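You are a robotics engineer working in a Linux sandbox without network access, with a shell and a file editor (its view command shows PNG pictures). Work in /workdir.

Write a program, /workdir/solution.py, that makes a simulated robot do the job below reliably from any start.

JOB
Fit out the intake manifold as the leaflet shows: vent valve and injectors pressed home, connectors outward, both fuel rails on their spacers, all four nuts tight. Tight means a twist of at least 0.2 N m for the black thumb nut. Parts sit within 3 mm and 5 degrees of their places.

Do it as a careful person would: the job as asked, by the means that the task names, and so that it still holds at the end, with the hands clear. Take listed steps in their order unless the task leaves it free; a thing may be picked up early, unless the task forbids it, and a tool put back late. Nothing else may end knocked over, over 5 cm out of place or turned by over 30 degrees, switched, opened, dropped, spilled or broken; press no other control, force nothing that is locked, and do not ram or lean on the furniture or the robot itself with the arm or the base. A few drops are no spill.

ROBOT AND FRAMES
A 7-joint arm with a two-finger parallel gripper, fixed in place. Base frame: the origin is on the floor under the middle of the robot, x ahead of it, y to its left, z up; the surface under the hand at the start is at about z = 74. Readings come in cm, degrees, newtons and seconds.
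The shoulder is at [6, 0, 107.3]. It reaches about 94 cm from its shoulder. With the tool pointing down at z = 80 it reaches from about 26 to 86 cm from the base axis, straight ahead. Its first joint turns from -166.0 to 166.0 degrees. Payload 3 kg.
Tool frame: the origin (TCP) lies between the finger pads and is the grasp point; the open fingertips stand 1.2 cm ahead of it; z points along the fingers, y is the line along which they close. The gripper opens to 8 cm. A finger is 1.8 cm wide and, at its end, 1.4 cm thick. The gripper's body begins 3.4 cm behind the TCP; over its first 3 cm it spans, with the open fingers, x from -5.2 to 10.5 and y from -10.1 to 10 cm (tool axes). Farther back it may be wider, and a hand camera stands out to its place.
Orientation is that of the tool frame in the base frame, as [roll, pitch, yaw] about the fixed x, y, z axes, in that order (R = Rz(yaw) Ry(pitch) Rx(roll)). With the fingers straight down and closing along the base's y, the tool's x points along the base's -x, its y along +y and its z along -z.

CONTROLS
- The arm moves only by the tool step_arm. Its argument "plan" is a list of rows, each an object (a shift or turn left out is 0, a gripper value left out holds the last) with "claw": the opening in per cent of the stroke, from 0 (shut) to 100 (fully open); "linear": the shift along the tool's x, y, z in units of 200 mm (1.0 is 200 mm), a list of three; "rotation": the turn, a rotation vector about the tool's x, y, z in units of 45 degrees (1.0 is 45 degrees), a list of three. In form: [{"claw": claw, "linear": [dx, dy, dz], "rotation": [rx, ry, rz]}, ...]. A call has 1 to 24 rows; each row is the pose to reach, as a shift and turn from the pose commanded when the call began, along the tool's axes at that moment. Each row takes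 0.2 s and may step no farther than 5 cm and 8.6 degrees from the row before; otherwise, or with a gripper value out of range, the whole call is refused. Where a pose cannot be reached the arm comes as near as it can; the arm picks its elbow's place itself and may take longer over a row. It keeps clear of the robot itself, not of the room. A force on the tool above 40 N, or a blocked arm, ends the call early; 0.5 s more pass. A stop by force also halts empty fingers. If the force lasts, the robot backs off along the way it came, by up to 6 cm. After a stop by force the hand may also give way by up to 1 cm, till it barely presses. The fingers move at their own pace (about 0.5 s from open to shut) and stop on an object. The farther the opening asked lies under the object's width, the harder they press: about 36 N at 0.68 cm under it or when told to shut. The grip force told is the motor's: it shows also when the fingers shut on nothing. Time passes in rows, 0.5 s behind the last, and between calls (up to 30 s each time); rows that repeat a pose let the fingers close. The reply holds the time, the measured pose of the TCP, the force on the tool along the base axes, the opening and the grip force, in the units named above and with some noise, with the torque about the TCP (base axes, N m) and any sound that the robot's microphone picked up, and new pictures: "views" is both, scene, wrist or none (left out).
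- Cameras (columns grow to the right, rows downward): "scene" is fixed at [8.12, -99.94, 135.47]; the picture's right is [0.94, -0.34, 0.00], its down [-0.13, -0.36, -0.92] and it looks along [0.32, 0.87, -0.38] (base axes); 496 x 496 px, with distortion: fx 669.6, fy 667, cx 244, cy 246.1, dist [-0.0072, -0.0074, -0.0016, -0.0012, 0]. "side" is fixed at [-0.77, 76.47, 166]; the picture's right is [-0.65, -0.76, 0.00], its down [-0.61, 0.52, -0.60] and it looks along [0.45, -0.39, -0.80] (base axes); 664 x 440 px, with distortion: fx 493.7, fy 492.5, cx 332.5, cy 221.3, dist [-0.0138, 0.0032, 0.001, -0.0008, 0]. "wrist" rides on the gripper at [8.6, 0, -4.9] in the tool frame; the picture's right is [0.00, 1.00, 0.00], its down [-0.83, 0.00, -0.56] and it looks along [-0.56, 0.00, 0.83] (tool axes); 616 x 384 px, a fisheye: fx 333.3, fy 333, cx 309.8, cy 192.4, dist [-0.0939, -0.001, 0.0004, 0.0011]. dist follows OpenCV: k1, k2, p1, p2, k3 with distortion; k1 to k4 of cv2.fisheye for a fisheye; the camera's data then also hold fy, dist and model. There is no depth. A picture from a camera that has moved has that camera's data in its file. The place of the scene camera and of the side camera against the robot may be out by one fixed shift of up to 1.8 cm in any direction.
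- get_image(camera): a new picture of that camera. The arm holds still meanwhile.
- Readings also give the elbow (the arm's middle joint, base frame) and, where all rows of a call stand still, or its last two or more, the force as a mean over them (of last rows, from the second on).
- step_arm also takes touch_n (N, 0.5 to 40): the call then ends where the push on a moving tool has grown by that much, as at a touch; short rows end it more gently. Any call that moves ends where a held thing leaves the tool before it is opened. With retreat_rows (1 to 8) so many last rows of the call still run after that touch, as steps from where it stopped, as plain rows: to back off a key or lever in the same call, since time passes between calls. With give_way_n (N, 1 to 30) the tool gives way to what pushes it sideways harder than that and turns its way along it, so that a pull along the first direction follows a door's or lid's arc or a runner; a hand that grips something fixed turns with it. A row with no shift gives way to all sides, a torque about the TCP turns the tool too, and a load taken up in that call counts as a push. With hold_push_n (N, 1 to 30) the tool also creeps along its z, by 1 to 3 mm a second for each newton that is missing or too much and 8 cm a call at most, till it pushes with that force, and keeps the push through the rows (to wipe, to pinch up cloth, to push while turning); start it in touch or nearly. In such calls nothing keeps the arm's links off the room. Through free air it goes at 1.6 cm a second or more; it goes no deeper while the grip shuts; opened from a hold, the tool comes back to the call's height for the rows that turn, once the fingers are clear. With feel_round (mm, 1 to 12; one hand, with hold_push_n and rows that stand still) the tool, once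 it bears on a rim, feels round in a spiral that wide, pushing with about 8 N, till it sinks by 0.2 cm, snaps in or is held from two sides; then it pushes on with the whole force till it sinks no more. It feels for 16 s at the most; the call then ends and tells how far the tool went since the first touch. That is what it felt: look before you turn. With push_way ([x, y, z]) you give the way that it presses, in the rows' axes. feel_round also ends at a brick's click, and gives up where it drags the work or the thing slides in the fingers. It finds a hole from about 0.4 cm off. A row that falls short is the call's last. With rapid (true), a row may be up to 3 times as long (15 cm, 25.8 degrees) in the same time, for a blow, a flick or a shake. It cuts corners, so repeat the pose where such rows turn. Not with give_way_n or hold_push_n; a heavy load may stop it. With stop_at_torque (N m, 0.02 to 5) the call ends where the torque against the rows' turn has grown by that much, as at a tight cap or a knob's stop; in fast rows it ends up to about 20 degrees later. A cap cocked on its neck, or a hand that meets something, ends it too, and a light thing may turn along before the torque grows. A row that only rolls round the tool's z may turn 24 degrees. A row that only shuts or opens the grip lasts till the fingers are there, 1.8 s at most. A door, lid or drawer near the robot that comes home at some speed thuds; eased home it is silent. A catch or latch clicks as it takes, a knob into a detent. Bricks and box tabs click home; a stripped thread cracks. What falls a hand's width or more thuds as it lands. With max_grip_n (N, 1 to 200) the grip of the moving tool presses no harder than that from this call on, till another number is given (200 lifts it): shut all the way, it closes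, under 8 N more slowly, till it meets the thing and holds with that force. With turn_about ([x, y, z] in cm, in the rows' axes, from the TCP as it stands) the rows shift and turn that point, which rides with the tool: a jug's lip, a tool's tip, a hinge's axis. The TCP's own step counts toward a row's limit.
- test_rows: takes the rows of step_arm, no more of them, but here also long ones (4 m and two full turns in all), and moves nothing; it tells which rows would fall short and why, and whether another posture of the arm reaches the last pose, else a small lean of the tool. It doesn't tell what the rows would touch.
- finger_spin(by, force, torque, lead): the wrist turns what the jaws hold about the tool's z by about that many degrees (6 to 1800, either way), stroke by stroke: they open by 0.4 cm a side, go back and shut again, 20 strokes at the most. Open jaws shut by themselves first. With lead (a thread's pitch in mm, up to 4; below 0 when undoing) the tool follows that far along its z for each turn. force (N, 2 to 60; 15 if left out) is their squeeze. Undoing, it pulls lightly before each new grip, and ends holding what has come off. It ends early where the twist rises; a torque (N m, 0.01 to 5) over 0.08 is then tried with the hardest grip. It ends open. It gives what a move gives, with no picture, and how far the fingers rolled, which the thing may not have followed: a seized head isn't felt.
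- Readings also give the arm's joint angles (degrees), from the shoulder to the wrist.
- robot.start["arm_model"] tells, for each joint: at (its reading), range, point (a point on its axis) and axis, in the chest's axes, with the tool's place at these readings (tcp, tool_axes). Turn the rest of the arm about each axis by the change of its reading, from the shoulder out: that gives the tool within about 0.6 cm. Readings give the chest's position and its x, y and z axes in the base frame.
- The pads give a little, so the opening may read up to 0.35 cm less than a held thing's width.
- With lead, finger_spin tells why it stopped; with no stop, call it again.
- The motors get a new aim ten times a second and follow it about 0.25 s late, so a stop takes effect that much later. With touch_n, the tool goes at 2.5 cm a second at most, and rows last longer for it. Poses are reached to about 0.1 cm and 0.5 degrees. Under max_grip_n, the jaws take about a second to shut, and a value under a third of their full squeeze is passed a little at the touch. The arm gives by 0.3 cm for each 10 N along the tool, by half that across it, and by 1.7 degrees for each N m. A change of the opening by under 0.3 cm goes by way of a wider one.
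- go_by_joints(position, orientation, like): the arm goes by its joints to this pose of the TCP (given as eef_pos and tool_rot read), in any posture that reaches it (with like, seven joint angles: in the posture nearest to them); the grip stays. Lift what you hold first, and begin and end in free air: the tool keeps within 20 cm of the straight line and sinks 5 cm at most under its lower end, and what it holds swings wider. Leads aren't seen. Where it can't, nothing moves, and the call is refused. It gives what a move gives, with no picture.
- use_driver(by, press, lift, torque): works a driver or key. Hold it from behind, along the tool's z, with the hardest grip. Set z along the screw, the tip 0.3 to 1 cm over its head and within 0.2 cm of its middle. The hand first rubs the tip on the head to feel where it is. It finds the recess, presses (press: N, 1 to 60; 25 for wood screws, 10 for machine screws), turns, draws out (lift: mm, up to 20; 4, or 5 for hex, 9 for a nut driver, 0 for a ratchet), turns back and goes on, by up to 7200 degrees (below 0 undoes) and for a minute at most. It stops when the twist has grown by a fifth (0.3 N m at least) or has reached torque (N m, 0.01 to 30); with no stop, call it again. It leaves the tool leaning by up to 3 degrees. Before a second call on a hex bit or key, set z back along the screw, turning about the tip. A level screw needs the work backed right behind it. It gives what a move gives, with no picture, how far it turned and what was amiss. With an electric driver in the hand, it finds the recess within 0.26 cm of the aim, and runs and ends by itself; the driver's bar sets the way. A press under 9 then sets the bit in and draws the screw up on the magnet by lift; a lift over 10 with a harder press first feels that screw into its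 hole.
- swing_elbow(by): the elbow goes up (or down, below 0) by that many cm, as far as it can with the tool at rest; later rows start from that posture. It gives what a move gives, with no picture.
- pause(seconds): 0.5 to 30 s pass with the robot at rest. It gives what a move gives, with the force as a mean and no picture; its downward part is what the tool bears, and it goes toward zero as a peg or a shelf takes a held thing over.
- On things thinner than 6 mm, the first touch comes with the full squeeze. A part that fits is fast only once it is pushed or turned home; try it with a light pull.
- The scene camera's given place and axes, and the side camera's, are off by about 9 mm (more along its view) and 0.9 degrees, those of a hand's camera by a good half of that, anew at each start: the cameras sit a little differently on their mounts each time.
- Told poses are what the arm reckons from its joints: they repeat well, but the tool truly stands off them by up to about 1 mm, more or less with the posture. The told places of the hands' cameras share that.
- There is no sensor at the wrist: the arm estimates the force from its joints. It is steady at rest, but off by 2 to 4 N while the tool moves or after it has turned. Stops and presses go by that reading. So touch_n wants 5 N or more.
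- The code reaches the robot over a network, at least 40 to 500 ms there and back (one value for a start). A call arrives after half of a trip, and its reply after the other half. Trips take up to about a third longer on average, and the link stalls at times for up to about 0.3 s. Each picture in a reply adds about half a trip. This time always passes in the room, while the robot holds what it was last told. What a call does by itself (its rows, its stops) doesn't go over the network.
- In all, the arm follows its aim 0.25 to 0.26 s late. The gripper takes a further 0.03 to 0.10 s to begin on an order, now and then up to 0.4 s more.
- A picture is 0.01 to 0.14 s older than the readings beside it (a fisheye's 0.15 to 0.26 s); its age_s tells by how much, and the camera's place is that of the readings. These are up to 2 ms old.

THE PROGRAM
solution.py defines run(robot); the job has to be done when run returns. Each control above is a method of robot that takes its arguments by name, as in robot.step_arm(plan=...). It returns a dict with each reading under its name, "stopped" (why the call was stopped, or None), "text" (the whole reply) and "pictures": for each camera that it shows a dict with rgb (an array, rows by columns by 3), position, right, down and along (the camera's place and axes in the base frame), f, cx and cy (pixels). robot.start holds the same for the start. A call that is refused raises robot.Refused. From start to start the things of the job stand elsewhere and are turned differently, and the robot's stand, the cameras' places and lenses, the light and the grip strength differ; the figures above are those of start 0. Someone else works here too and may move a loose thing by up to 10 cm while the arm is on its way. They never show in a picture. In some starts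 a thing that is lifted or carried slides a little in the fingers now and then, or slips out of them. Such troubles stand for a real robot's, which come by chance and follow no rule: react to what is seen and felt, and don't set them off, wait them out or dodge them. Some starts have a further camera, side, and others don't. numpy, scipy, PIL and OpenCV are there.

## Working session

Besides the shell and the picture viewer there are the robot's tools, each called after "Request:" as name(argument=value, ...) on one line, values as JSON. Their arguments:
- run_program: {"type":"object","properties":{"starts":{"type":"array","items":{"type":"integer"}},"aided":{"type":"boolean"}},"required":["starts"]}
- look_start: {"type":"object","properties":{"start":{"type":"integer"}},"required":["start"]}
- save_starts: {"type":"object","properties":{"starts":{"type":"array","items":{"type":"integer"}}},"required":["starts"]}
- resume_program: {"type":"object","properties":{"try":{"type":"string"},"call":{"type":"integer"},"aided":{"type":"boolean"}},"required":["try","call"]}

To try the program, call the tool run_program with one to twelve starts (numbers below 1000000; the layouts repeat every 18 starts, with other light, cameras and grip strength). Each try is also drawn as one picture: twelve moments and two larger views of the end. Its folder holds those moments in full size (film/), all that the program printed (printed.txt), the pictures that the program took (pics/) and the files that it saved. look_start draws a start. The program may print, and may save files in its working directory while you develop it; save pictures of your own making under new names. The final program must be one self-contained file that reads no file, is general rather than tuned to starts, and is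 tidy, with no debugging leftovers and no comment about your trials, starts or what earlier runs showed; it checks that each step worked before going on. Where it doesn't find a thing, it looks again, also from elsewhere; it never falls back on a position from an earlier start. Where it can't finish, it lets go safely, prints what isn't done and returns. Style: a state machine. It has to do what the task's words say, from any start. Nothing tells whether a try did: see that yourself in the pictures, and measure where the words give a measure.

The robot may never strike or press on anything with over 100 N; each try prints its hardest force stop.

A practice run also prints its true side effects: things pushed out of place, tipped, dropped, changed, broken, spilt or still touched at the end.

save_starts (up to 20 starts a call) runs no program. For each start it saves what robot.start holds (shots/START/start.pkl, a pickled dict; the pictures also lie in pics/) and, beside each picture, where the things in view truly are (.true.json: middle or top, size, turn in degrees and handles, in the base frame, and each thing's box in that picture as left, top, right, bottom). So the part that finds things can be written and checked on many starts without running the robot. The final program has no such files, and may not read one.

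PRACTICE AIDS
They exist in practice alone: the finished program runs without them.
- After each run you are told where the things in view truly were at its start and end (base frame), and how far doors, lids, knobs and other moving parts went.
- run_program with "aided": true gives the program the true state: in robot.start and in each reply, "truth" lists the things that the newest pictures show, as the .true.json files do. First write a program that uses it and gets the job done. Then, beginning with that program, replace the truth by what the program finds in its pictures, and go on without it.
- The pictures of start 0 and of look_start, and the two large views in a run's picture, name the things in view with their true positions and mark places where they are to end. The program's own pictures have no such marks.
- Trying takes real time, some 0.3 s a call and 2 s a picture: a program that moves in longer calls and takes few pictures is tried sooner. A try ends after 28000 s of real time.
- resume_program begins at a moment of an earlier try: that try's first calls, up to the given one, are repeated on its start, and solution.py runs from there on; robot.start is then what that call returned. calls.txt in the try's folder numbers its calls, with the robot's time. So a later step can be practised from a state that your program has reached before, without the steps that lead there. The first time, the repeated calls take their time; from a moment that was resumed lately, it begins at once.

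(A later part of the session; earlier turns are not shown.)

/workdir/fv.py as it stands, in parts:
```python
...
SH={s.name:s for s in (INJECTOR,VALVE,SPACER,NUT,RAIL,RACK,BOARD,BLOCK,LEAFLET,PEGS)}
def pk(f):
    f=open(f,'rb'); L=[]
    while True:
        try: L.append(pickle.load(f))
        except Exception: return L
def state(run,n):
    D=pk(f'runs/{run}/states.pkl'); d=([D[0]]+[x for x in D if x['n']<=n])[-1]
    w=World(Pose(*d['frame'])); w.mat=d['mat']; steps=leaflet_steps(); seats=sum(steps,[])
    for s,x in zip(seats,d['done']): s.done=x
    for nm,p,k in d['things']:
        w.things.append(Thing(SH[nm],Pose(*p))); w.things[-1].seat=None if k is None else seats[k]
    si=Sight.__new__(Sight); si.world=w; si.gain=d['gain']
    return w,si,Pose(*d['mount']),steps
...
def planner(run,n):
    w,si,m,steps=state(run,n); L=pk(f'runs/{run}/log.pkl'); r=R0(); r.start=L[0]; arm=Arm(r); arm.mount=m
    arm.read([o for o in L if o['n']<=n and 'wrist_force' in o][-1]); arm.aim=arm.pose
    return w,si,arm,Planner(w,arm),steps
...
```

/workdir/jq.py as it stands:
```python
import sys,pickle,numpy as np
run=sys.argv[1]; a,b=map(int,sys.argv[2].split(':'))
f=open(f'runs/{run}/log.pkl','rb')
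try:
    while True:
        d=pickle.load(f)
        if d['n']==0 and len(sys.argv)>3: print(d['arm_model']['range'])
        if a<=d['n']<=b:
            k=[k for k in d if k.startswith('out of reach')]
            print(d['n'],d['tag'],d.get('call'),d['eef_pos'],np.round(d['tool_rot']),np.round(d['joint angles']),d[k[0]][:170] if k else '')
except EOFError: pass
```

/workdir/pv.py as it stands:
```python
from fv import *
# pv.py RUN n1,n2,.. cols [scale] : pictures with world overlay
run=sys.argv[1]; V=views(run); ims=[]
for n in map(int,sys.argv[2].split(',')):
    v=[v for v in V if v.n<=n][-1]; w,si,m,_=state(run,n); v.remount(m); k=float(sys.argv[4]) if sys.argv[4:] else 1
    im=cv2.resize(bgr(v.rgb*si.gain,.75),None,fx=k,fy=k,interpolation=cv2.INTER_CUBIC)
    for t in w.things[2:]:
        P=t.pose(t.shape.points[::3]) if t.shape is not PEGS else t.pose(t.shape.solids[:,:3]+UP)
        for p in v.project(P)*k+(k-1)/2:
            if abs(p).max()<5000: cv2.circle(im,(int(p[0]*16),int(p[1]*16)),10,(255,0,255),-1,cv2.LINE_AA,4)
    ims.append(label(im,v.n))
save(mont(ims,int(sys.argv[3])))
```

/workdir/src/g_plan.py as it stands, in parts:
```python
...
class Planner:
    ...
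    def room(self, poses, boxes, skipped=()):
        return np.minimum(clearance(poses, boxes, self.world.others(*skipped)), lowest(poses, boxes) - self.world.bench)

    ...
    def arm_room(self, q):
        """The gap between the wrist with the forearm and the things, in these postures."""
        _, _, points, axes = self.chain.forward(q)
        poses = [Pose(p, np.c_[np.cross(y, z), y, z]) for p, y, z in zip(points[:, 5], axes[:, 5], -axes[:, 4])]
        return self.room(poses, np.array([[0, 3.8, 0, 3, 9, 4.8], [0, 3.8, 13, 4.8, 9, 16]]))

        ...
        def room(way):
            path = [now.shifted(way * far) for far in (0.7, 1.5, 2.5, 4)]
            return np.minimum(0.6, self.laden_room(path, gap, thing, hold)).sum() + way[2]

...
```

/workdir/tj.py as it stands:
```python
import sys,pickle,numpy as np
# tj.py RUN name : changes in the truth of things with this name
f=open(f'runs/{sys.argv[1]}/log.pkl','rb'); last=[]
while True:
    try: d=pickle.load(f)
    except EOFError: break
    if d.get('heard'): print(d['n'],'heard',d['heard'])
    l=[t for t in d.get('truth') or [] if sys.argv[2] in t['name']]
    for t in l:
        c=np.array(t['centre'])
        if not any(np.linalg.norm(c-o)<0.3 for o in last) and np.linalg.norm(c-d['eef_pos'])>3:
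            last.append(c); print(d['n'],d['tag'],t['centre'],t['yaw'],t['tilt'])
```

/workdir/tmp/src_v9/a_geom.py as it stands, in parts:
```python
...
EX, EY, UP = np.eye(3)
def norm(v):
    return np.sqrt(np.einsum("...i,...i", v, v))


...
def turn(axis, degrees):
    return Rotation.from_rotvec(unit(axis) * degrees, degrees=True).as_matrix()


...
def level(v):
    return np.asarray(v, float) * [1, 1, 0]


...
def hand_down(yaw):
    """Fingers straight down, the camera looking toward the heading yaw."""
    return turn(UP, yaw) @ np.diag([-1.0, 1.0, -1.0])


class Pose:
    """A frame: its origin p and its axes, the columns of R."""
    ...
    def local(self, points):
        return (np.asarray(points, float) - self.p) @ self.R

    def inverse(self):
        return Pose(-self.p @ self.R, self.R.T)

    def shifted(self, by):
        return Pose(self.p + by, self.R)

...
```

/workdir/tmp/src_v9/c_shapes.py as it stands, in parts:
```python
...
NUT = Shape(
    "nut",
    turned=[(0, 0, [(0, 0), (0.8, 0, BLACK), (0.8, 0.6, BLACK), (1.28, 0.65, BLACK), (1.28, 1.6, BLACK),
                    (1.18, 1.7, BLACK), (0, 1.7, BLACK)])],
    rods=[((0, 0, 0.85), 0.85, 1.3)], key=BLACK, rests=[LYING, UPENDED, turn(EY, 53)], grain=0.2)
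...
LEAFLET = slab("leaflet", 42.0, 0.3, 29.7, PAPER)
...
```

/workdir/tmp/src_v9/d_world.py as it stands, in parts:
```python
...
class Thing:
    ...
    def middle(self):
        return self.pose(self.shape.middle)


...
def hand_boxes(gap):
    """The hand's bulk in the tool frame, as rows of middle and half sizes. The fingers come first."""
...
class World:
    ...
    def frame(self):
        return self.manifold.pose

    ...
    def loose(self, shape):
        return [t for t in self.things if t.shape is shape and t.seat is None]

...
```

```bash
cd /workdir && python3 ls.py 036_start179 288:318 v | cut -c1-300; python3 jq.py 036_start179 284:318 | cut -c1-260
```

```text
  #288 3 p=[40.04 -12.69 83.76] F=[-1.3 1.0 -1.9] gap=3.43/37
  #289 3 p=[40.0 -12.66 83.64] F=[-4.0 3.1 6.1] gap=3.43/38 {heard: snap}
  #290 3 p=[40.0 -12.66 83.64] F=[-5.1 .9 9.3] gap=3.43/37
  #291 3 p=[40.0 -12.65 83.64] F=[-7.2 .3 15.8] gap=3.43/37
home True [.01 .03 -.05] snap
  #292 1 p=[40.0 -12.66 83.64] F=[.0 2.8 .0] gap=4.37/0
  #293 4 p=[40.14 -10.69 88.47] F=[-.2 3.7 -2.3] gap=4.37/0
== CHECK injector t=738
  #294 19P p=[36.23 -11.27 92.34] F=[1.3 5.8 -5.1] gap=7.96/0
  #295 10P p=[44.18 -14.31 92.22] F=[-.1 4.6 -3.0] gap=7.96/0
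check .73 [.02 -.04 -.16] [.2 . .] at [16.7 -11. 8.1] t0 TRUE [.04 -.05 -.09] t0 y-90.0/90
== CHOOSE injector t=746
== PICK injector t=746
  #296 22P p=[79.29 25.6 84.37] F=[1.7 8.5 -4.6] gap=5.34/0 {out of reach approached as far as the arm can: row 17 (row 17: joint 1 at its end (1 is at the shoulder); shor
SETBACK out of reach, approached as far as the arm can
== RECOVER injector t=763
  #297 3 p=[78.5 26.43 88.22] F=[1.5 5.5 -4.2] gap=5.34/0
== SEARCH injector t=764
  #298 9P p=[78.45 26.66 88.39] F=[1.0 6.5 -3.2] gap=7.96/0 {out of reach approached as far as the arm can: row 2 (row 2: joint 1 at its end (1 is at the shoulder); short 
SETBACK out of reach, approached as far as the arm can
== RECOVER injector t=765
  #299 3 p=[77.74 27.33 92.28] F=[-.8 6.9 -4.9] gap=7.96/0
== SEARCH injector t=767
  #300 8P p=[77.74 27.33 92.26] F=[-1.1 6.6 -4.6] gap=7.96/0 {out of reach approached as far as the arm can: row 1 (row 1: joint 1 at its end (1 is at the shoulder); short
SETBACK out of reach, approached as far as the arm can
== RECOVER injector t=768
  #301 3 p=[77.39 27.5 94.18] F=[.9 6.1 -7.4] gap=7.96/0 {out of reach approached as far as the arm can: row 2 (row 2: joint 1 at its end (1 is at the shoulder); short by
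== SEARCH injector t=769
  #302 7P p=[77.39 27.49 94.19] F=[-.2 6.3 -5.7] gap=7.96/0 {out of reach approached as far as the arm can: row 1 (row 1: joint 1 at its end (1 is at the shoulder); short
SETBACK out of reach, approached as far as the arm can
== RECOVER injector t=770
  #303 3 p=[77.11 27.66 95.43] F=[.5 7.1 -3.9] gap=7.96/0 {out of reach approached as far as the arm can: row 2 (row 2: joint 1 at its end (1 is at the shoulder); short b
== SEARCH injector t=771
  #304 7P p=[76.61 28.82 95.2] F=[.7 6.4 -2.6] gap=7.96/0 {out of reach approached as far as the arm can: row 2 (row 2: joint 1 at its end (1 is at the shoulder); short b
SETBACK out of reach, approached as far as the arm can
== RECOVER injector t=772
  #305 3 p=[76.34 28.9 96.53] F=[.3 6.7 -2.8] gap=7.96/0 {out of reach approached as far as the arm can: row 2 (row 2: joint 1 at its end (1 is at the shoulder); short by
== SEARCH injector t=773
  #306 8P p=[76.38 29.0 96.51] F=[.0 7.5 -3.4] gap=7.96/0 {out of reach approached as far as the arm can: row 1 (row 1: joint 1 at its end (1 is at the shoulder); short b
SETBACK out of reach, approached as far as the arm can
== RECOVER injector t=774
  #307 3 p=[76.12 28.94 97.85] F=[1.9 8.5 -3.7] gap=7.96/0 {out of reach approached as far as the arm can: row 2 (row 2: joint 1 at its end (1 is at the shoulder); short b
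== SEARCH injector t=775
  #308 9P p=[76.12 29.02 97.86] F=[2.4 7.7 -2.7] gap=7.96/0 {out of reach approached as far as the arm can: row 2 (row 2: joint 1 at its end (1 is at the shoulder); short 
SETBACK out of reach, approached as far as the arm can
== RECOVER injector t=776
  #309 3 p=[75.96 29.09 98.88] F=[.9 7.4 -4.8] gap=7.96/0 {out of reach approached as far as the arm can: row 1 (row 1: joint 1 at its end (1 is at the shoulder); short b
== SEARCH injector t=777
  #310 7P p=[75.86 29.15 98.85] F=[1.3 6.9 -3.7] gap=7.96/0 {out of reach approached as far as the arm can: row 1 (row 1: joint 1 at its end (1 is at the shoulder); short 
SETBACK out of reach, approached as far as the arm can
== RECOVER injector t=778
  #311 3 p=[75.69 29.24 99.77] F=[1.7 7.9 -4.2] gap=7.96/0 {out of reach approached as far as the arm can: row 1 (row 1: joint 1 at its end (1 is at the shoulder); short b
== SEARCH injector t=779
  #312 8P p=[70.87 36.43 89.7] F=[1.9 5.2 -2.9] gap=7.96/0
  #313 15P p=[78.14 22.8 98.08] F=[-1.4 2.3 -1.9] gap=7.96/0
== CHOOSE injector t=785
== PICK injector t=785
  #314 18P p=[79.99 25.07 95.01] F=[-1.3 3.1 -3.0] gap=7.96/0 {out of reach approached as far as the arm can: row 6 (row 6: joint 1 at its end (1 is at the shoulder); shor
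SETBACK out of reach, approached as far as the arm can
== RECOVER injector t=800
  #315 3 p=[79.72 25.09 97.72] F=[-.3 1.5 -3.1] gap=7.96/0 {out of reach approached as far as the arm can: row 3 (row 3: joint 1 at its end (1 is at the shoulder); short 
== SEARCH injector t=802
  #316 18P p=[70.86 36.48 89.56] F=[.3 5.6 -2.1] gap=7.96/0
  #317 15P p=[78.16 22.85 98.02] F=[-1.6 4.2 -3.8] gap=7.96/0
== CHOOSE injector t=810
== LEAVE injector t=810
  #318 13 p=[50.34 3.91 110.62] F=[1.4 5.5 -3.2] gap=7.96/0
284 FIT step_arm [40.07, -12.56, 87.25] [-180.  -20.  -90.] [  99.   19. -109.  166.   -6.   17.  -94.] 
285 FIT step_arm [40.1, -12.49, 85.76] [-180.  -20.  -90.] [  90.   18. -100.  166.  -10.   14.  -90.] 
286 FIT step_arm [40.07, -12.61, 85.43] [180. -20. -90.] [ 87.  17. -98. 166. -11.  14. -90.] 
287 FIT step_arm [40.06, -12.68, 83.96] [180. -20. -90.] [ 76.  17. -86. 165. -12.  11. -88.] 
288 FIT step_arm [40.04, -12.69, 83.76] [180. -20. -90.] [ 74.  18. -85. 165. -12.  10. -88.] 
289 FIT step_arm [40.0, -12.66, 83.64] [180. -20. -90.] [ 73.  18. -84. 165. -12.  10. -88.] 
290 FIT step_arm [40.0, -12.66, 83.64] [180. -20. -90.] [ 73.  18. -84. 165. -12.  10. -88.] 
291 FIT step_arm [40.0, -12.65, 83.64] [180. -20. -90.] [ 73.  18. -84. 165. -12.  10. -88.] 
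292 FIT step_arm [40.0, -12.66, 83.64] [180. -20. -90.] [ 73.  18. -84. 165. -13.  10. -88.] 
293 FIT step_arm [40.14, -10.69, 88.47] [180. -20. -90.] [ 110.   21. -116.  166.   -3.   21.  -94.] 
294 CHECK step_arm [36.23, -11.27, 92.34] [-180.   11.  159.] [ 124.   36. -131.  172.   51.   33.  -33.] 
295 CHECK step_arm [44.18, -14.31, 92.22] [-180.  -34.  159.] [  96.  -22. -114.  128.  -16.   79.   15.] 
296 PICK step_arm [79.29, 25.6, 84.37] [-175.   16.  151.] [ 164.  -94.  -89.   67. -110.   91.   80.] row 17 (row 17: joint 1 at its end (1 is at the shoulder); short by 2.8 cm and 2.0 degrees)
297 RECOVER step_arm [78.5, 26.43, 88.22] [-175.   16.  151.] [ 163.  -86.  -94.   68. -102.   90.   82.] 
298 SEARCH step_arm [78.45, 26.66, 88.39] [-175.   16.  151.] [ 164.  -89.  -90.   68. -106.   93.   81.] row 2 (row 2: joint 1 at its end (1 is at the shoulder); short by 3.5 cm and 4.0 degrees)
299 RECOVER step_arm [77.74, 27.33, 92.28] [-175.   16.  150.] [ 164.  -83.  -91.   69. -100.   94.   82.] 
300 SEARCH step_arm [77.74, 27.33, 92.26] [-175.   16.  150.] [ 164.  -83.  -91.   69. -100.   94.   82.] row 1 (row 1: joint 1 at its end (1 is at the shoulder); short by 0.4 cm and 0.0 degrees)
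301 RECOVER step_arm [77.39, 27.5, 94.18] [-175.   16.  150.] [164. -82. -90.  69. -99.  95.  83.] row 2 (row 2: joint 1 at its end (1 is at the shoulder); short by 0.7 cm and 0.0 degrees)
302 SEARCH step_arm [77.39, 27.49, 94.19] [-175.   16.  150.] [164. -82. -90.  69. -98.  95.  82.] row 1 (row 1: joint 1 at its end (1 is at the shoulder); short by 0.5 cm and 1.0 degrees)
303 RECOVER step_arm [77.11, 27.66, 95.43] [-175.   16.  150.] [164. -80. -91.  69. -96.  95.  83.] row 2 (row 2: joint 1 at its end (1 is at the shoulder); short by 1.4 cm and 0.0 degrees)
304 SEARCH step_arm [76.61, 28.82, 95.2] [-176.   15.  152.] [164. -80. -91.  70. -96.  94.  82.] row 2 (row 2: joint 1 at its end (1 is at the shoulder); short by 3.0 cm and 5.0 degrees)
305 RECOVER step_arm [76.34, 28.9, 96.53] [-176.   15.  152.] [164. -79. -90.  71. -95.  95.  82.] row 2 (row 2: joint 1 at its end (1 is at the shoulder); short by 1.3 cm and 0.0 degrees)
306 SEARCH step_arm [76.38, 29.0, 96.51] [-176.   15.  151.] [164. -79. -91.  70. -95.  95.  82.] row 1 (row 1: joint 1 at its end (1 is at the shoulder); short by 0.3 cm and 0.0 degrees)
307 RECOVER step_arm [76.12, 28.94, 97.85] [-176.   15.  151.] [164. -80. -88.  70. -97.  97.  82.] row 2 (row 2: joint 1 at its end (1 is at the shoulder); short by 1.4 cm and 0.0 degrees)
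308 SEARCH step_arm [76.12, 29.02, 97.86] [-177.   15.  151.] [164. -80. -87.  71. -97.  97.  83.] row 2 (row 2: joint 1 at its end (1 is at the shoulder); short by 4.3 cm and 4.0 degrees)
309 RECOVER step_arm [75.96, 29.09, 98.88] [-177.   15.  151.] [164. -76. -91.  70. -92.  95.  83.] row 1 (row 1: joint 1 at its end (1 is at the shoulder); short by 0.4 cm and 0.0 degrees)
310 SEARCH step_arm [75.86, 29.15, 98.85] [-177.   15.  151.] [164. -76. -91.  70. -92.  95.  83.] row 1 (row 1: joint 1 at its end (1 is at the shoulder); short by 0.4 cm and 1.0 degrees)
311 RECOVER step_arm [75.69, 29.24, 99.77] [-177.   15.  151.] [164. -75. -91.  70. -91.  96.  83.] row 1 (row 1: joint 1 at its end (1 is at the shoulder); short by 0.4 cm and 0.0 degrees)
312 SEARCH step_arm [70.87, 36.43, 89.7] [180.  23. 163.] [ 162.  -80.  -97.   87. -103.   82.   88.] 
313 SEARCH step_arm [78.14, 22.8, 98.08] [-180.    3. -117.] [158. -80. -87.  65. -82.  94. -20.] 
314 PICK step_arm [79.99, 25.07, 95.01] [-172.   -5.  -93.] [164. -81. -92.  62. -91.  91. -42.] row 6 (row 6: joint 1 at its end (1 is at the shoulder); short by 0.8 cm and 6.0 degrees)
315 RECOVER step_arm [79.72, 25.09, 97.72] [-172.   -5.  -94.] [164. -78. -93.  62. -87.  92. -42.] row 3 (row 3: joint 1 at its end (1 is at the shoulder); short by 1.4 cm and 0.0 degrees)
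316 SEARCH step_arm [70.86, 36.48, 89.56] [-180.   23.  163.] [ 162.  -80.  -98.   87. -102.   82.   88.] 
317 SEARCH step_arm [78.16, 22.85, 98.02] [-180.    3. -117.] [158. -80. -88.  64. -81.  94. -20.] 
318 LEAVE step_arm [50.34, 3.91, 110.62] [-180.  -26. -175.] [112. -71. -70. 108. -45. 121.  49.] 
```

```bash
cd /workdir && python3 ls.py 036_start178 586:709 | cut -c1-1500; python3 tj.py 036_start178 "nut" | tail -14
```

```text
 .86[31.9 4.8 1.6] t0 c0.1 p0 >c0.0 | SETBACK the nut slipped out SEARCH
597 nut .80[-44. -4. .8] t1 c0.0 p0 >c0.0 H.94/0 felt [.01 .01 .52] TIGHTEN | spun False 1040.0 None [-. -.01 -.43] | spun False 900.0 None [.03 -.04 -.16] | spun True 271.0 the twist at the wrist rose to the torque asked for [-.03 -.02 -.16] C.74 [.01 -.04 -.22] [-.1 -.4 .1] y-17.0/135
631 nut .77[43.7 -13.9 .8] t1 c0.0 p0 >c0.0 H.92/1 [-. .02 .8] TIGHTEN | spun False 1050.0 None [.02 .03 -.25] | spun False 900.0 None [.01 . -.31] | spun True 210.0 the twist at the wrist rose to the torque asked for [.03 .02 -.06] C.73 [-.01 .04 -.18] [.4 .2 .] SURVEY SURVEY SURVEY LEAVE
59 heard snap
86 heard snap
118 heard snap
148 heard snap
177 heard snap
211 heard snap
242 heard snap
271 heard snap
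315 heard snap
563 FIT [60.4, 7.8, 88.2] -72.0 0
582 TIGHTEN [60.4, 7.8, 87.6] -100.0 0
592 heard thud
610 FIT [44.6, 23.6, 88.2] 12.0 0
629 TIGHTEN [44.6, 23.6, 87.6] -17.0 0
```

```bash
cd /workdir && python3 - <<'E'
from fv import *
run='036_start178'
L=pk(f'runs/{run}/log.pkl'); w,si,m,st=state(run,700)
seen={}
for x in L:
    for t in x.get('truth') or []:
        if 'nut' in t['name']: seen.setdefault(tuple(t['centre']),[t,[]])[1].append(x['n'])
for k,(t,ns) in seen.items(): print(k,w.frame.local(k).round(1),t['tilt'],ns[0],ns[-1])
for n in (30,540,586,594,598,660,680,700):
    w,si,m,st=state(run,n)
    print(n,[(w.frame.local(t.middle).round(1).tolist(),t.seat is not None) for t in w.things if t.shape is NUT])
E
python3 ls.py 036_start178 540:600 v | grep -v "^  #" | cut -c1-250; python3 ls.py 036_start178 591:598 v | cut -c1-200; python3 pv.py 036_start178 595,596,597,709 2
```

```text
(59.4, 0.1, 74.8) [ 15.9 -13.9   0.7] 0 0 32
(47.1, 7.7, 74.8) [  1.8 -17.2   0.7] 0 0 554
(59.4, 0.1, 74.9) [ 15.9 -13.9   0.8] 0 33 34
(58.3, -0.9, 77.4) [ 15.8 -15.3   3.3] 0 35 35
(50.4, 28.7, 85.4) [-10.7  -0.   11.3] 2 36 36
(24.0, 49.4, 77.6) [-44.   -4.1   3.5] 0 37 37
(24.0, 49.5, 74.9) [-44.1  -4.    0.8] 0 38 38
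(24.0, 49.5, 74.8) [-44.1  -4.    0.7] 0 39 600
(47.0, 7.7, 74.9) [  1.8 -17.3   0.8] 0 555 556
(47.0, 7.7, 77.9) [  1.8 -17.3   3.8] 0 557 557
(60.4, 7.8, 91.5) [11.1 -7.7 17.4] 0 558 558
(60.4, 7.8, 90.0) [11.1 -7.7 15.9] 0 559 559
(60.3, 7.7, 89.7) [11.1 -7.9 15.6] 0 560 560
(60.3, 7.7, 88.5) [11.1 -7.9 14.4] 0 561 561
(60.4, 7.8, 88.2) [11.1 -7.7 14.1] 0 562 568
(60.4, 7.8, 87.9) [11.1 -7.7 13.8] 0 569 571
(60.4, 7.8, 87.7) [11.1 -7.7 13.6] 0 572 574
(60.4, 7.8, 87.6) [11.1 -7.7 13.5] 0 575 709
(24.0, 49.4, 74.9) [-44.   -4.1   0.8] 0 601 602
(24.0, 49.4, 77.9) [-44.   -4.1   3.8] 0 603 603
(44.5, 23.6, 91.5) [-11.3  -7.8  17.4] 0 604 604
(44.5, 23.6, 90.1) [-11.3  -7.8  16. ] 1 605 605
(44.5, 23.4, 89.6) [-11.1  -8.   15.5] 0 606 606
(44.6, 23.5, 89.1) [-11.1  -7.8  15. ] 0 607 607
(44.6, 23.6, 88.2) [-11.2  -7.7  14.1] 0 608 615
(44.6, 23.6, 87.9) [-11.2  -7.7  13.8] 0 616 618
(44.6, 23.6, 87.7) [-11.2  -7.7  13.6] 0 619 621
(44.6, 23.6, 87.6) [-11.2  -7.7  13.5] 0 622 709
30 [([32.0, 4.8, 1.6], False), ([1.8, -17.2, 0.9], False), ([15.9, -13.9, 0.9], False), ([43.7, -13.9, 0.8], False)]
540 [([32.0, 4.8, 1.6], False), ([1.8, -17.2, 0.9], False), ([43.7, -13.9, 0.8], False), ([-44.0, -4.0, 0.8], False)]
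586 [([32.0, 4.8, 1.6], False), ([43.7, -13.9, 0.8], False), ([-44.0, -4.0, 0.8], False), ([11.2, -7.7, 13.4], True)]
594 [([43.7, -13.9, 0.8], False), ([-44.0, -4.0, 0.8], False), ([11.2, -7.7, 13.4], True), ([13.0, 0.1, 11.9], False)]
598 [([43.7, -13.9, 0.8], False), ([-44.0, -4.0, 0.8], False), ([11.2, -7.7, 13.4], True), ([23.8, 15.2, 1.1], False)]
660 [([11.2, -7.7, 13.4], True), ([23.8, 15.2, 1.1], False), ([-11.2, -7.8, 13.4], True), ([11.1, 7.8, 14.4], True)]
680 [([11.2, -7.7, 13.4], True), ([-11.2, -7.8, 13.4], True), ([11.2, 7.8, 13.5], True), ([23.9, 15.0, 1.3], False)]
700 [([11.2, -7.7, 13.4], True), ([-11.2, -7.8, 13.4], True), ([11.2, 7.8, 13.5], True), ([23.9, 15.0, 1.2], False)]

hold .70 [-.03 .05 -.11] slant -.1 [.14 .34] at [-. 8.9 14.8] t0 TRUE [-.05 -.03 .13] t0 y135.0/-45
line up [.01 -. -.01] [.15 .34]
line err [.01 -.05 -.07] [-.23 .29 -.15]
hold .70 [-.03 .05 -.1] slant -.2 [.01 .04] at [. 9. 13.4] t0 TRUE [-.03 -.04 .15] t0 y135.0/-45
circled [[.04, -.08, 1.85], [.04, -.02, 1.78]]
hold .70 [-.03 .06 -.09] slant -.2 [.02 .02] at [.1 9. 13.2] t0 TRUE [-.03 -.07 .15] t0 y135.0/-45
levelled [[.05, -.1, 1.65], [.05, -.04, 1.59]] [.32 .6 -3.1]
home True [-.05 -.07 .11]
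== CHECK fuel rail t=1558
check .85 [.05 .04 -.22] [-1.4 -.1 -.1] at [. 9.1 11.4] t1 TRUE [.03 .09 -.06] t0 y135.0/-45
== CHOOSE fuel rail t=1571
== PICK nut t=1571
confirm 3 .83 [.1 6.71] at [1.8 -17.3 .9] t0 TRUE [-.11 -.04 .19] t0 y-69.0/-27
grasp c0.1 w2.6/4.0 True [1.8 -17.3 1.9] h89 p0 r0
== RIGHT nut t=1586
== FIT nut t=1586
placing c0.0 [11.18 -7.8 12.8] [11.2 -7.9 14.6] h86 p0 r0
hold .93 [-.1 .02 .04] slant -.1 [.1 .17] at [11.2 -7.8 15.9] t0 TRUE [-.12 .01 .03] t0 y-72.0/-30
line up [-.06 .01 -.01] [.09 .17]
line err [-.06 -.07 .01] [.16 .16 .26]
home True [-.04 -.07 .74]
== TIGHTEN nut t=1601
spun False 1070.0 None [.05 .06 -.5]
spun False 900.0 None [.02 .01 -.19]
spun True 235.0 the twist at the wrist rose to the torque asked for [.06 -.01 -.05]
== CHECK nut t=1791
check .77 [-.04 -.09 -.26] [-.1 -.2 -.1] at [11.2 -7.7 13.4] t0 TRUE [.08 .06 -.04] t0 y-100.0/135
== CHOOSE nut t=1799
== PICK nut t=1799
confirm 3 .86 [.05 2.87] at [31.9 4.8 1.6] t0
grasp c0.1 w2.6/4.0 True [31.9 4.8 2.6] h75 p0 r0
== RIGHT nut t=1815
== FIT nut t=1815
placing c0.0 [11.18 7.8 12.8] [11.1 7.8 14.6] h82 p0 r0
SETBACK the nut slipped out
== RECOVER nut t=1821
== SEARCH nut t=1823
== CHOOSE nut t=1834
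== PICK nut t=1834
confirm 3 .80 [.03 20.29] at [-44. -4. .8] t1 TRUE [-.1 .04 .11] t0 y59.0/18
grasp c0.0 w2.6/4.0 True [-44. -4. 1.8] h164 p0 r0

  #591 4 p=[85.47 1.97 79.28] F=[-1.3 -.2 -1.4] gap=2.48/41
== RIGHT nut t=1815
== FIT nut t=1815
placing c0.0 [11.18 7.8 12.8] [11.1 7.8 14.6] h82 p0 r0
  #592 23 p=[67.23 12.02 86.93] F=[.0 1.8 .6] gap=0.00/33 row 17: the held thing left the tool; the commanded pose is {heard: thud}
SETBACK the nut slipped out
== RECOVER nut t=1821
  #593 1 p=[67.23 11.86 86.77] F=[-1.2 1.2 -.6] gap=1.00/0
  #594 4 p=[67.24 11.81 92.26] F=[-.5 -.1 -.3] gap=1.00/0
== SEARCH nut t=1823
  #595 17P p=[66.71 12.97 103.77] F=[2.2 -3.3 1.4] gap=8.00/0
  #596 go_by_joints p=[67.03 10.91 103.85] F=[-1.6 1.4 -2.8] gap=8.00/0
  #597 5P p=[67.06 10.82 103.76] F=[-1.9 1.4 -1.5] gap=8.00/0
== CHOOSE nut t=1834
== PICK nut t=1834
  #598 19P p=[24.16 49.44 82.81] F=[-1.5 3.0 -2.7] gap=4.00/0
confirm 3 .80 [.03 20.29] at [-44. -4. .8] t1 TRUE [-.1 .04 .11] t0 y59.0/18
grasp c0.0 w2.6/4.0 True [-44. -4. 1.8] h164 p0 r0
```

View /workdir/v/a.png

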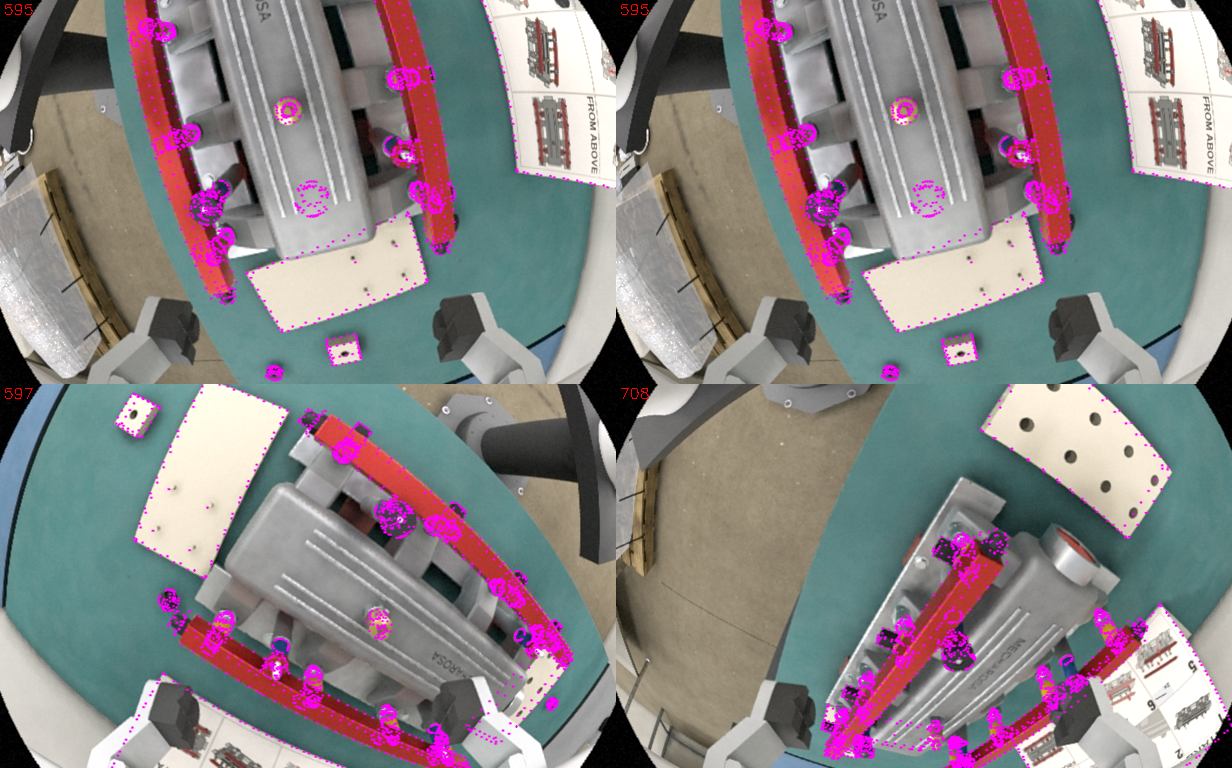

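```bash
cd /workdir && cat g34.py; cat > g39.py <<'E'
# brute force: which tool orientations reach a loose thing
from fv import *
run,n,name=sys.argv[1],int(sys.argv[2]),sys.argv[3]
w,si,arm,pl,steps=planner(run,n)
for t in w.loose(SH[name]):
    print(w.frame.local(t.middle).round(1),t.middle.round(1),norm(level(t.middle-arm.chain.shoulder)).round(1),[ (x.shape.name,w.frame.local(x.pose.p).round(1)) for x in w.loose(LEAFLET)])
    opts=[(yaw,pitch,roll,Pose(t.middle+rise*UP,w.frame.R@hand_down(yaw)@turn(EX,roll)@turn(EY,pitch))) for yaw in range(0,360,10) for pitch in range(-60,81,10) for roll in range(-30,31,10) for rise in (0.8,1.3)]
    P=[o[-1] for o in opts]; gap=2*t.shape.radius+0.6
    q,st=arm.chain.inverse(P); room=pl.room(P,hand_boxes(gap),[t]); ar=pl.arm_room(q)
    st7=arm.chain.inverse([o.shifted(-7*o.axis) for o in P])[1]
    print('reach',np.isfinite(st).sum(),'room',(room>.1).sum(),'both',(np.isfinite(st)&(room>.1)).sum(),'arm',(np.isfinite(st)&(room>.1)&(ar>.5)).sum())
    k=np.argsort(-np.where(np.isfinite(st),np.minimum(room,ar),-99))[:25]
    for i in k: print(opts[i][:3],room[i].round(2),ar[i].round(2),st[i].round(1),st7[i].round(1),q[i].round())
E
python3 g39.py 036_start178 700 nut
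```

```text
from fv import *
run,n=sys.argv[1],int(sys.argv[2])
w,si,arm,pl,steps=planner(run,n)
seats=next(filter(None,([s for s in st if not s.done] for st in steps)))
t=w.loose(seats[0].shape)[0]
print(t.middle, t.pose.axis, t.pose.R[:,1], norm(t.middle-arm.chain.shoulder), arm.chain.shoulder)
cloud = t.pose(np.r_[t.shape.points, t.shape.skin[:, :3]])
for direct in (True,False):
    opts=pl.grasp_options(t,direct)
    gs=[g for g in (pl.enclose(cloud,*o,direct) for o in opts) if g]
    poses=[g.pose for g in gs]
    q,strain=arm.chain.inverse(poses)
    ok=np.isfinite(strain)
    print(direct,len(opts),len(gs),'reach',ok.sum())
    gs=[g for g,o in zip(gs,ok) if o]; q=q[ok]
    if not gs: continue
    poses=[g.pose for g in gs]
    ar=pl.arm_room(q)
    rm=np.array([pl.room([g.pose],hand_boxes(g.opening+0.5),[t])[0] for g in gs])
    eb=pl.effort([g.pose.shifted(-7*g.pose.axis) for g in gs])
    print('arm room',(ar>0.5).sum(),'room',(rm>0.1).sum(),'back',np.isfinite(eb).sum())
    for k in np.argsort(-rm)[:12]:
        g=gs[k]; print('c%.1f w%.1f'%(g.cost,g.width),desc(w,g.pose),'room %.2f arm %.1f back %.1f'%(rm[k],ar[k],eb[k]),q[k].round())
[23.9 15.   1.2] [85.5 14.8 75.4] 80.8 [('leaflet', array([-0.8, 27.2,  0. ]))]
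reach 2436 room 540 both 1 arm 1
(160, -30, 20) 0.12 2.0 0.3 0.0 [   0.   76.    9.   45.   31.   58. -135.]
(350, 10, -10) -0.13 2.0 0.4 0.0 [ 7. 76.  4. 42. 12. 59. 56.]
(170, -10, 10) -0.13 2.0 0.4 0.0 [   7.   76.    4.   42.   12.   59. -124.]
(240, 10, 20) -0.14 2.0 0.6 0.5 [   4.   73.    6.   50.   20.   52. -199.]
(210, 0, 20) -0.23 2.0 0.1 0.0 [   5.   73.    5.   50.   17.   51. -169.]
(210, 0, 10) -0.23 2.0 0.5 0.1 [   8.   77.    2.   40.    8.   59. -161.]
(180, -10, 20) -0.23 2.0 0.0 0.0 [   4.   71.    6.   53.   20.   48. -143.]
(170, -20, 20) -0.28 2.0 0.2 0.0 [   2.   74.    7.   48.   25.   55. -138.]
(220, 0, 20) -0.29 2.0 0.5 0.1 [   5.   78.    5.   39.   17.   60. -177.]
(190, -10, 20) -0.31 2.0 0.3 0.0 [   4.   76.    6.   44.   19.   56. -152.]
(170, -20, 20) -0.33 2.0 0.2 0.0 [   2.   75.    7.   47.   25.   55. -139.]
(170, -10, 10) -0.35 2.0 0.4 0.0 [   7.   77.    4.   41.   12.   59. -124.]
(350, 10, -10) -0.35 2.0 0.4 0.0 [ 7. 77.  4. 41. 12. 59. 56.]
(160, -30, 20) -0.38 2.0 0.3 0.0 [   0.   77.    9.   44.   31.   58. -135.]
(260, 0, -10) -0.39 1.73 0.9 0.4 [  13.   78.   -2.   39.   -8.   60. -198.]
(190, -10, 20) -0.39 2.0 0.3 0.0 [   4.   75.    6.   45.   19.   56. -152.]
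(200, 0, 30) -0.41 2.0 0.0 0.0 [   2.   67.    9.   62.   28.   39. -171.]
(190, 0, 10) -0.42 2.0 0.1 0.0 [   8.   72.    2.   50.    7.   51. -140.]
(210, 0, 30) -0.46 2.0 0.0 0.0 [   2.   71.    8.   55.   28.   48. -179.]
(240, 10, 20) -0.47 2.0 0.6 0.5 [   4.   73.    6.   49.   20.   52. -199.]
(230, 10, 20) -0.49 2.0 0.1 0.2 [   4.   69.    6.   57.   20.   45. -190.]
(150, -30, 10) -0.53 2.0 0.7 0.1 [   2.   80.    8.   36.   27.   64. -117.]
(330, 30, -10) -0.53 2.0 0.7 0.1 [ 2. 80.  8. 36. 27. 63. 63.]
(260, 0, -10) -0.54 2.0 0.9 0.4 [  13.   77.   -2.   40.   -8.   60. -198.]
(200, 0, 10) -0.54 2.0 0.2 0.0 [   8.   74.    2.   46.    7.   55. -150.]
```

```bash
cd /workdir && python3 ls.py 036_start183 38:100 v | cut -c1-200 | grep -v "^  #[0-9]* 1 \|go_by" | head -120
```

```text
  #38 20 p=[4.96 -60.21 85.57] F=[.3 1.8 -.8] gap=0.00/30 row 9: the held thing left the tool; the commanded pose is
SETBACK the vent valve slipped out
== RECOVER vent valve t=162
  #40 4 p=[4.76 -60.16 91.08] F=[-1.0 .2 -1.2] gap=0.99/0
== SEARCH vent valve t=165
  #42 5P p=[6.04 -59.81 95.57] F=[.5 .3 -1.7] gap=8.00/0
  #44 5P p=[3.93 -59.81 95.48] F=[-1.4 -.5 -.5] gap=8.00/0
== CHOOSE vent valve t=178
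== PICK vent valve t=178
  #45 15P p=[-1.51 -62.16 83.0] F=[1.1 -.1 -1.2] gap=3.42/0
confirm 3 .86 [.09 .17] at [26.2 -9.5 1.8] t90
grasp c3.3 w2.0/3.4 True [26.8 -9.2 2.2] h28 p9 r0
  #46 4 p=[-1.12 -60.98 83.21] F=[.1 .6 -1.8] gap=3.42/0
  #47 15 {touch_n: 7} p=[-.79 -59.92 76.32] F=[.8 .4 .4] gap=3.42/0
  #50 4 p=[-.75 -59.83 79.3] F=[-.5 -.2 -.6] gap=1.86/44
== RIGHT vent valve t=195
  #51 24 p=[9.31 -62.85 85.67] F=[-1.3 -.5 .1] gap=1.86/44
  #52 4 p=[9.58 -62.43 84.83] F=[-.8 -1.9 1.2] gap=1.86/44
  #53 3 {max_grip_n: 3} p=[9.59 -62.43 84.82] F=[-.9 -1.2 1.4] gap=1.95/6
  #54 11 {touch_n: 14} p=[9.55 -62.47 80.81] F=[-.8 2.2 .2] gap=1.95/5
  #56 7P p=[9.02 -63.02 84.81] F=[.4 1.2 -1.4] gap=1.86/43
hold .78 [-.01 -.01 .71] slant 38.0 [.4 10.02] at [22.5 -. 9.6] t38
== FIT vent valve t=213
placing c1.2 [6. . 9.2] [6.1 -.4 12.5] h105 p-38 r0
  #57 18 p=[20.05 -51.39 90.01] F=[-.1 2.0 -.3] gap=1.86/43
  #58 5P p=[20.08 -51.37 88.51] F=[-.5 2.4 -.7] gap=1.86/43
hold .76 [.03 -.01 .69] slant 37.7 [.03 .44] at [6. -.1 13.3] t1
line up [.04 .06 -.] [.09 .44]
  #59 3 p=[20.06 -51.39 88.16] F=[.1 2.7 -.4] gap=1.86/43
line err [-.09 -.01 .04] [-.22 . .02]
  #60 11 {touch_n: 5} p=[20.05 -51.4 87.51] F=[-1.0 -.4 .9] gap=1.86/43 row 6: TOUCH aske
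  #61 4 {hold_push_n: 8 feel_round: 4 push_way: [.6129070536529764 .005516277817133791 .7901357568554098]} p=[19.63 -51.03 86.68] F=[-.2 -1.4 1.3] gap=1.86/43 row 4: i
felt
  #62 3 p=[19.61 -51.06 86.68] F=[.0 -1.1 5.5] gap=1.86/43
  #63 3 p=[19.59 -51.07 86.67] F=[.2 .3 13.8] gap=1.86/43
  #64 3 p=[19.55 -51.1 86.65] F=[.5 1.0 17.1] gap=1.86/44
  #65 3 p=[19.54 -51.13 86.65] F=[.2 .4 17.0] gap=1.86/43
  #66 3 p=[19.52 -51.14 86.64] F=[-.9 .9 19.2] gap=1.86/43
home False [-.63 .24 .12]
  #67 9 p=[19.57 -51.09 90.03] F=[-.2 .7 -1.2] gap=1.86/44
placing c1.2 [6. . 9.2] [6.3 -.2 12.5] h150 p-37 r0
  #68 10 p=[20.03 -51.74 89.99] F=[-.5 .5 -.8] gap=1.86/43
  #69 5P p=[19.99 -51.79 88.47] F=[-.2 -1.6 .2] gap=1.86/43
hold .78 [.02 .01 .69] slant 39.2 [.07 1.52] at [6.1 -. 13.2] t1
line up [-.01 . -.01] [.04 1.52]
  #70 3 p=[20.04 -51.74 88.04] F=[-1.1 -1.2 -.5] gap=1.86/43
line err [. .02 -.05] [-.17 -.07 .06]
  #71 11 {touch_n: 5} p=[20.01 -51.81 87.52] F=[.4 1.2 .4] gap=1.86/43 row 6: TOUCH aske
  #72 4 {hold_push_n: 8 feel_round: 4 push_way: [.6306758074312862 .010835299887008973 .7759707611741912]} p=[19.38 -51.85 86.66] F=[-.7 .2 1.7] gap=1.86/43 row 4: it
felt
  #73 3 p=[19.4 -51.86 86.65] F=[-.3 1.5 6.0] gap=1.86/43
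  #74 3 p=[19.4 -51.87 86.64] F=[.0 3.7 14.7] gap=1.86/43
  #75 3 p=[19.4 -51.91 86.64] F=[.4 4.0 16.8] gap=1.86/43
  #76 3 p=[19.41 -51.94 86.64] F=[.4 3.3 16.9] gap=1.86/42
  #77 3 p=[19.37 -51.96 86.61] F=[.0 .7 18.9] gap=1.86/44
home False [-.67 -.2 .12]
  #78 9 p=[19.38 -51.89 89.97] F=[-1.2 .9 -2.2] gap=1.86/43
placing c1.3 [6. . 9.2] [6.4 .2 12.4] h-149 p-39 r0
  #79 12 p=[20.34 -52.08 89.96] F=[-.4 .1 -1.6] gap=1.86/43
  #80 5P p=[20.33 -52.07 88.49] F=[.6 2.4 .0] gap=1.86/43
hold .77 [-. .01 .61] slant 40.9 [.13 1.73] at [6.1 . 13.3] t2
line up [.03 -.03 -.01] [.1 1.73]
SETBACK the vent valve has shifted in the fingers
== RECOVER vent valve t=277
  #82 3 p=[20.32 -52.05 90.46] F=[-1.7 .9 -2.6] gap=1.86/43
== MOVE_ASIDE vent valve t=280
  #83 21 p=[-6.69 -67.4 80.24] F=[.4 1.6 -.7] gap=1.86/44
  #84 10 {touch_n: 6} p=[-6.73 -67.38 77.32] F=[-.2 .1 .2] gap=1.86/43
  #86 4 p=[-10.06 -68.24 81.54] F=[1.8 -.4 .0] gap=3.36/0
== SEARCH vent valve t=294
  #88 5P p=[-5.24 -67.13 94.73] F=[1.0 -.6 -1.6] gap=8.00/0
  #90 5P p=[-7.29 -66.76 94.71] F=[-.4 -2.4 -1.0] gap=8.00/0
== CHOOSE vent valve t=308
== PICK vent valve t=308
  #91 11P p=[-1.44 -65.79 82.17] F=[.4 -3.1 -1.4] gap=3.46/0
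confirm 3 .75 [.09 1.18] at [34.1 -7. .9] t89
grasp c3.4 w2.0/3.4 True [33.6 -6.7 1.5] h149 p19 r0
  #92 4 p=[-1.44 -65.79 82.18] F=[.5 -2.9 -.9] gap=3.46/0
  #93 15 {touch_n: 7} p=[-3.81 -66.4 75.56] F=[.8 -.7 -.4] gap=3.46/0
  #96 4 p=[-3.76 -66.43 78.58] F=[.4 .0 -.7] gap=1.86/43
== RIGHT vent valve t=325
  #97 13 p=[9.65 -62.5 84.94] F=[.2 1.3 .1] gap=1.86/43
  #98 3 {max_grip_n: 3} p=[9.63 -62.5 84.92] F=[.2 1.8 .2] gap=1.95/6
  #99 11 {touch_n: 14} p=[9.61 -62.51 80.69] F=[-2.2 -1.2 1.0] gap=1.95/3
```

```bash
cd /workdir && python3 ls.py 036_start185 336:372 v | cut -c1-220 | grep -v "go_by" | head -90
```

```text
  #336 18P p=[69.17 8.59 81.83] F=[.8 -.8 -1.7] gap=3.00/0
confirm 3 .87 [.23 2.72] at [23.4 -1.3 .6] t90 TRUE [.1 -.04 -.14] t90 y-134.0/1
grasp c5.3 w1.6/3.0 True [23. -1.3 1.7] h1 p29 r0
  #338 4 p=[68.85 8.71 81.77] F=[1.1 .0 -1.3] gap=3.00/0
  #339 15 {touch_n: 7} p=[66.29 11.13 75.75] F=[.0 -.2 1.1] gap=3.00/0
  #340 1 {max_grip_n: 3} p=[66.29 11.13 75.75] F=[-.3 -.2 .6] gap=1.55/5
  #341 1 {max_grip_n: 200} p=[66.29 11.13 75.75] F=[-.2 .0 .2] gap=1.49/34
  #342 4 p=[66.24 11.15 78.69] F=[-1.4 .0 -1.5] gap=1.49/34
== RIGHT spacer t=898
  #343 24 p=[73.75 20.92 84.95] F=[-2.2 5.2 -8.1] gap=1.49/34
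  #344 12 p=[65.93 13.17 85.02] F=[-2.4 6.0 -8.8] gap=1.49/34
  #345 3 {max_grip_n: 3} p=[65.93 13.17 85.01] F=[-3.6 6.4 -9.5] gap=1.55/6
  #346 11 {touch_n: 14} p=[65.88 13.18 80.79] F=[.3 -.7 -.2] gap=1.55/4
  #347 1 {max_grip_n: 200} p=[65.88 13.19 80.79] F=[-.1 -.2 -.4] gap=1.52/34
  #348 7P p=[66.48 12.61 85.01] F=[1.1 -.9 -1.4] gap=1.52/33
hold .86 [-.94 .02 -.28] slant 15.1 [.37 13.07] at [21.4 -.1 10.4] t15 TRUE [.38 .02 -.28] t175 y56.0/-44
== FIT spacer t=915
placing c0.2 [11.18 7.8 9.] [12. 7.6 10.9] h164 p-15 r-1
  #349 13 p=[64.8 25.14 92.72] F=[.3 -1.9 -.2] gap=1.52/34
  #350 5P p=[64.8 25.17 91.17] F=[1.6 -1.7 1.9] gap=1.52/34
hold .93 [-.94 .05 -.25] slant 15.0 [.04 .03] at [11.2 7.8 16.7] t0 TRUE [.38 -.05 -.35] t170 y40.0/-60
line up [.01 -.07 -.02] [.07 .03]
  #351 3 p=[64.79 25.07 90.83] F=[-1.2 -1.7 .6] gap=1.52/34
line err [.02 -.02 .1] [.43 -.21 -.01]
  #352 11 {touch_n: 5} p=[64.81 25.06 90.0] F=[2.0 .6 .9] gap=1.52/34 row 8: TOUCH aske
  #353 4 {hold_push_n: 8 feel_round: 4 push_way: [.26387304996537286 .03029748068819968 .9640814675980034]} p=[64.56 25.4 88.76] F=[1.5 1.4 1.0] gap=1.52/34 row 4: it s
felt
  #354 14 {touch_n: 8} p=[64.56 25.4 88.74] F=[-.3 .0 .6] gap=1.52/34 row 3: TOUCH aske
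home False [-.21 .31 3.81]
  #355 8 p=[64.54 25.35 92.63] F=[.6 .2 -1.1] gap=1.52/34
placing c0.2 [11.18 7.8 9.] [11.8 7.2 10.9] h133 p-15 r-1
  #356 6 p=[64.35 25.03 92.63] F=[-.4 -.5 .9] gap=1.52/34
  #357 5P p=[64.36 24.99 91.17] F=[.9 -.7 .4] gap=1.52/34
hold .92 [-.94 . -.25] slant 15.0 [.07 .5] at [11.2 7.8 16.7] t0 TRUE [.35 -.05 -.35] t171 y10.0/-90
line up [.01 -.05 -.02] [.07 .5]
  #358 3 p=[64.34 25.0 90.78] F=[-.7 -.8 1.6] gap=1.52/34
line err [.03 .03 .04] [-.01 .27 .13]
  #359 11 {touch_n: 5} p=[64.36 25.07 89.92] F=[.7 -.6 1.5] gap=1.52/34 row 9: TOUCH aske
  #360 4 {hold_push_n: 8 feel_round: 4 push_way: [.26050450864264835 .01011022096071107 .9654196934022932]} p=[64.31 25.35 88.79] F=[.8 .6 -.3] gap=1.52/34 row 4: it
felt
  #361 14 {touch_n: 8} p=[64.31 25.35 88.77] F=[-.3 -.2 -.2] gap=1.52/34 row 3: TOUCH aske
home False [. .38 3.83]
  #362 8 p=[64.27 25.39 92.58] F=[.3 -1.0 -1.2] gap=1.52/34
placing c0.2 [11.18 7.8 9.] [11.4 7. 10.9] h103 p-15 r0
  #363 6 p=[63.89 25.12 92.67] F=[.3 -1.3 1.3] gap=1.52/34
  #364 5P p=[63.93 25.12 91.15] F=[1.2 -.7 1.4] gap=1.52/34
hold .90 [-.94 .03 -.26] slant 15.0 [.04 .15] at [11.2 7.8 16.7] t0 TRUE [.43 -.05 -.38] t171 y-20.0/-120
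line up [-.02 -.01 -.02] [.04 .15]
  #365 3 p=[63.93 25.13 90.69] F=[-.4 -.8 1.5] gap=1.52/34
line err [.05 .02 -.04] [.39 .25 .28]
  #366 11 {touch_n: 5} p=[63.93 25.22 89.85] F=[2.3 2.3 .9] gap=1.52/34 row 9: TOUCH aske
  #367 4 {hold_push_n: 8 feel_round: 4 push_way: [.26387304996537286 .010100637053813338 .9645045311625439]} p=[64.05 25.46 88.7] F=[2.7 1.6 -1.2] gap=1.52/34 row 4: it
felt
  #368 14 {touch_n: 8} p=[64.05 25.46 88.68] F=[-.1 1.4 .1] gap=1.52/34 row 3: TOUCH aske
home False [.17 .35 3.75]
  #369 8 p=[64.04 25.46 92.63] F=[-.3 .3 -.6] gap=1.52/34
== MOVE_ASIDE spacer t=966
  #370 24 p=[47.6 57.01 84.0] F=[-.6 -.3 -.5] gap=1.52/35
  #371 13 p=[27.86 67.1 78.97] F=[.3 1.0 .6] gap=1.52/34
  #372 10 {touch_n: 6} p=[27.85 67.14 76.06] F=[-.7 .3 .0] gap=1.52/34
```

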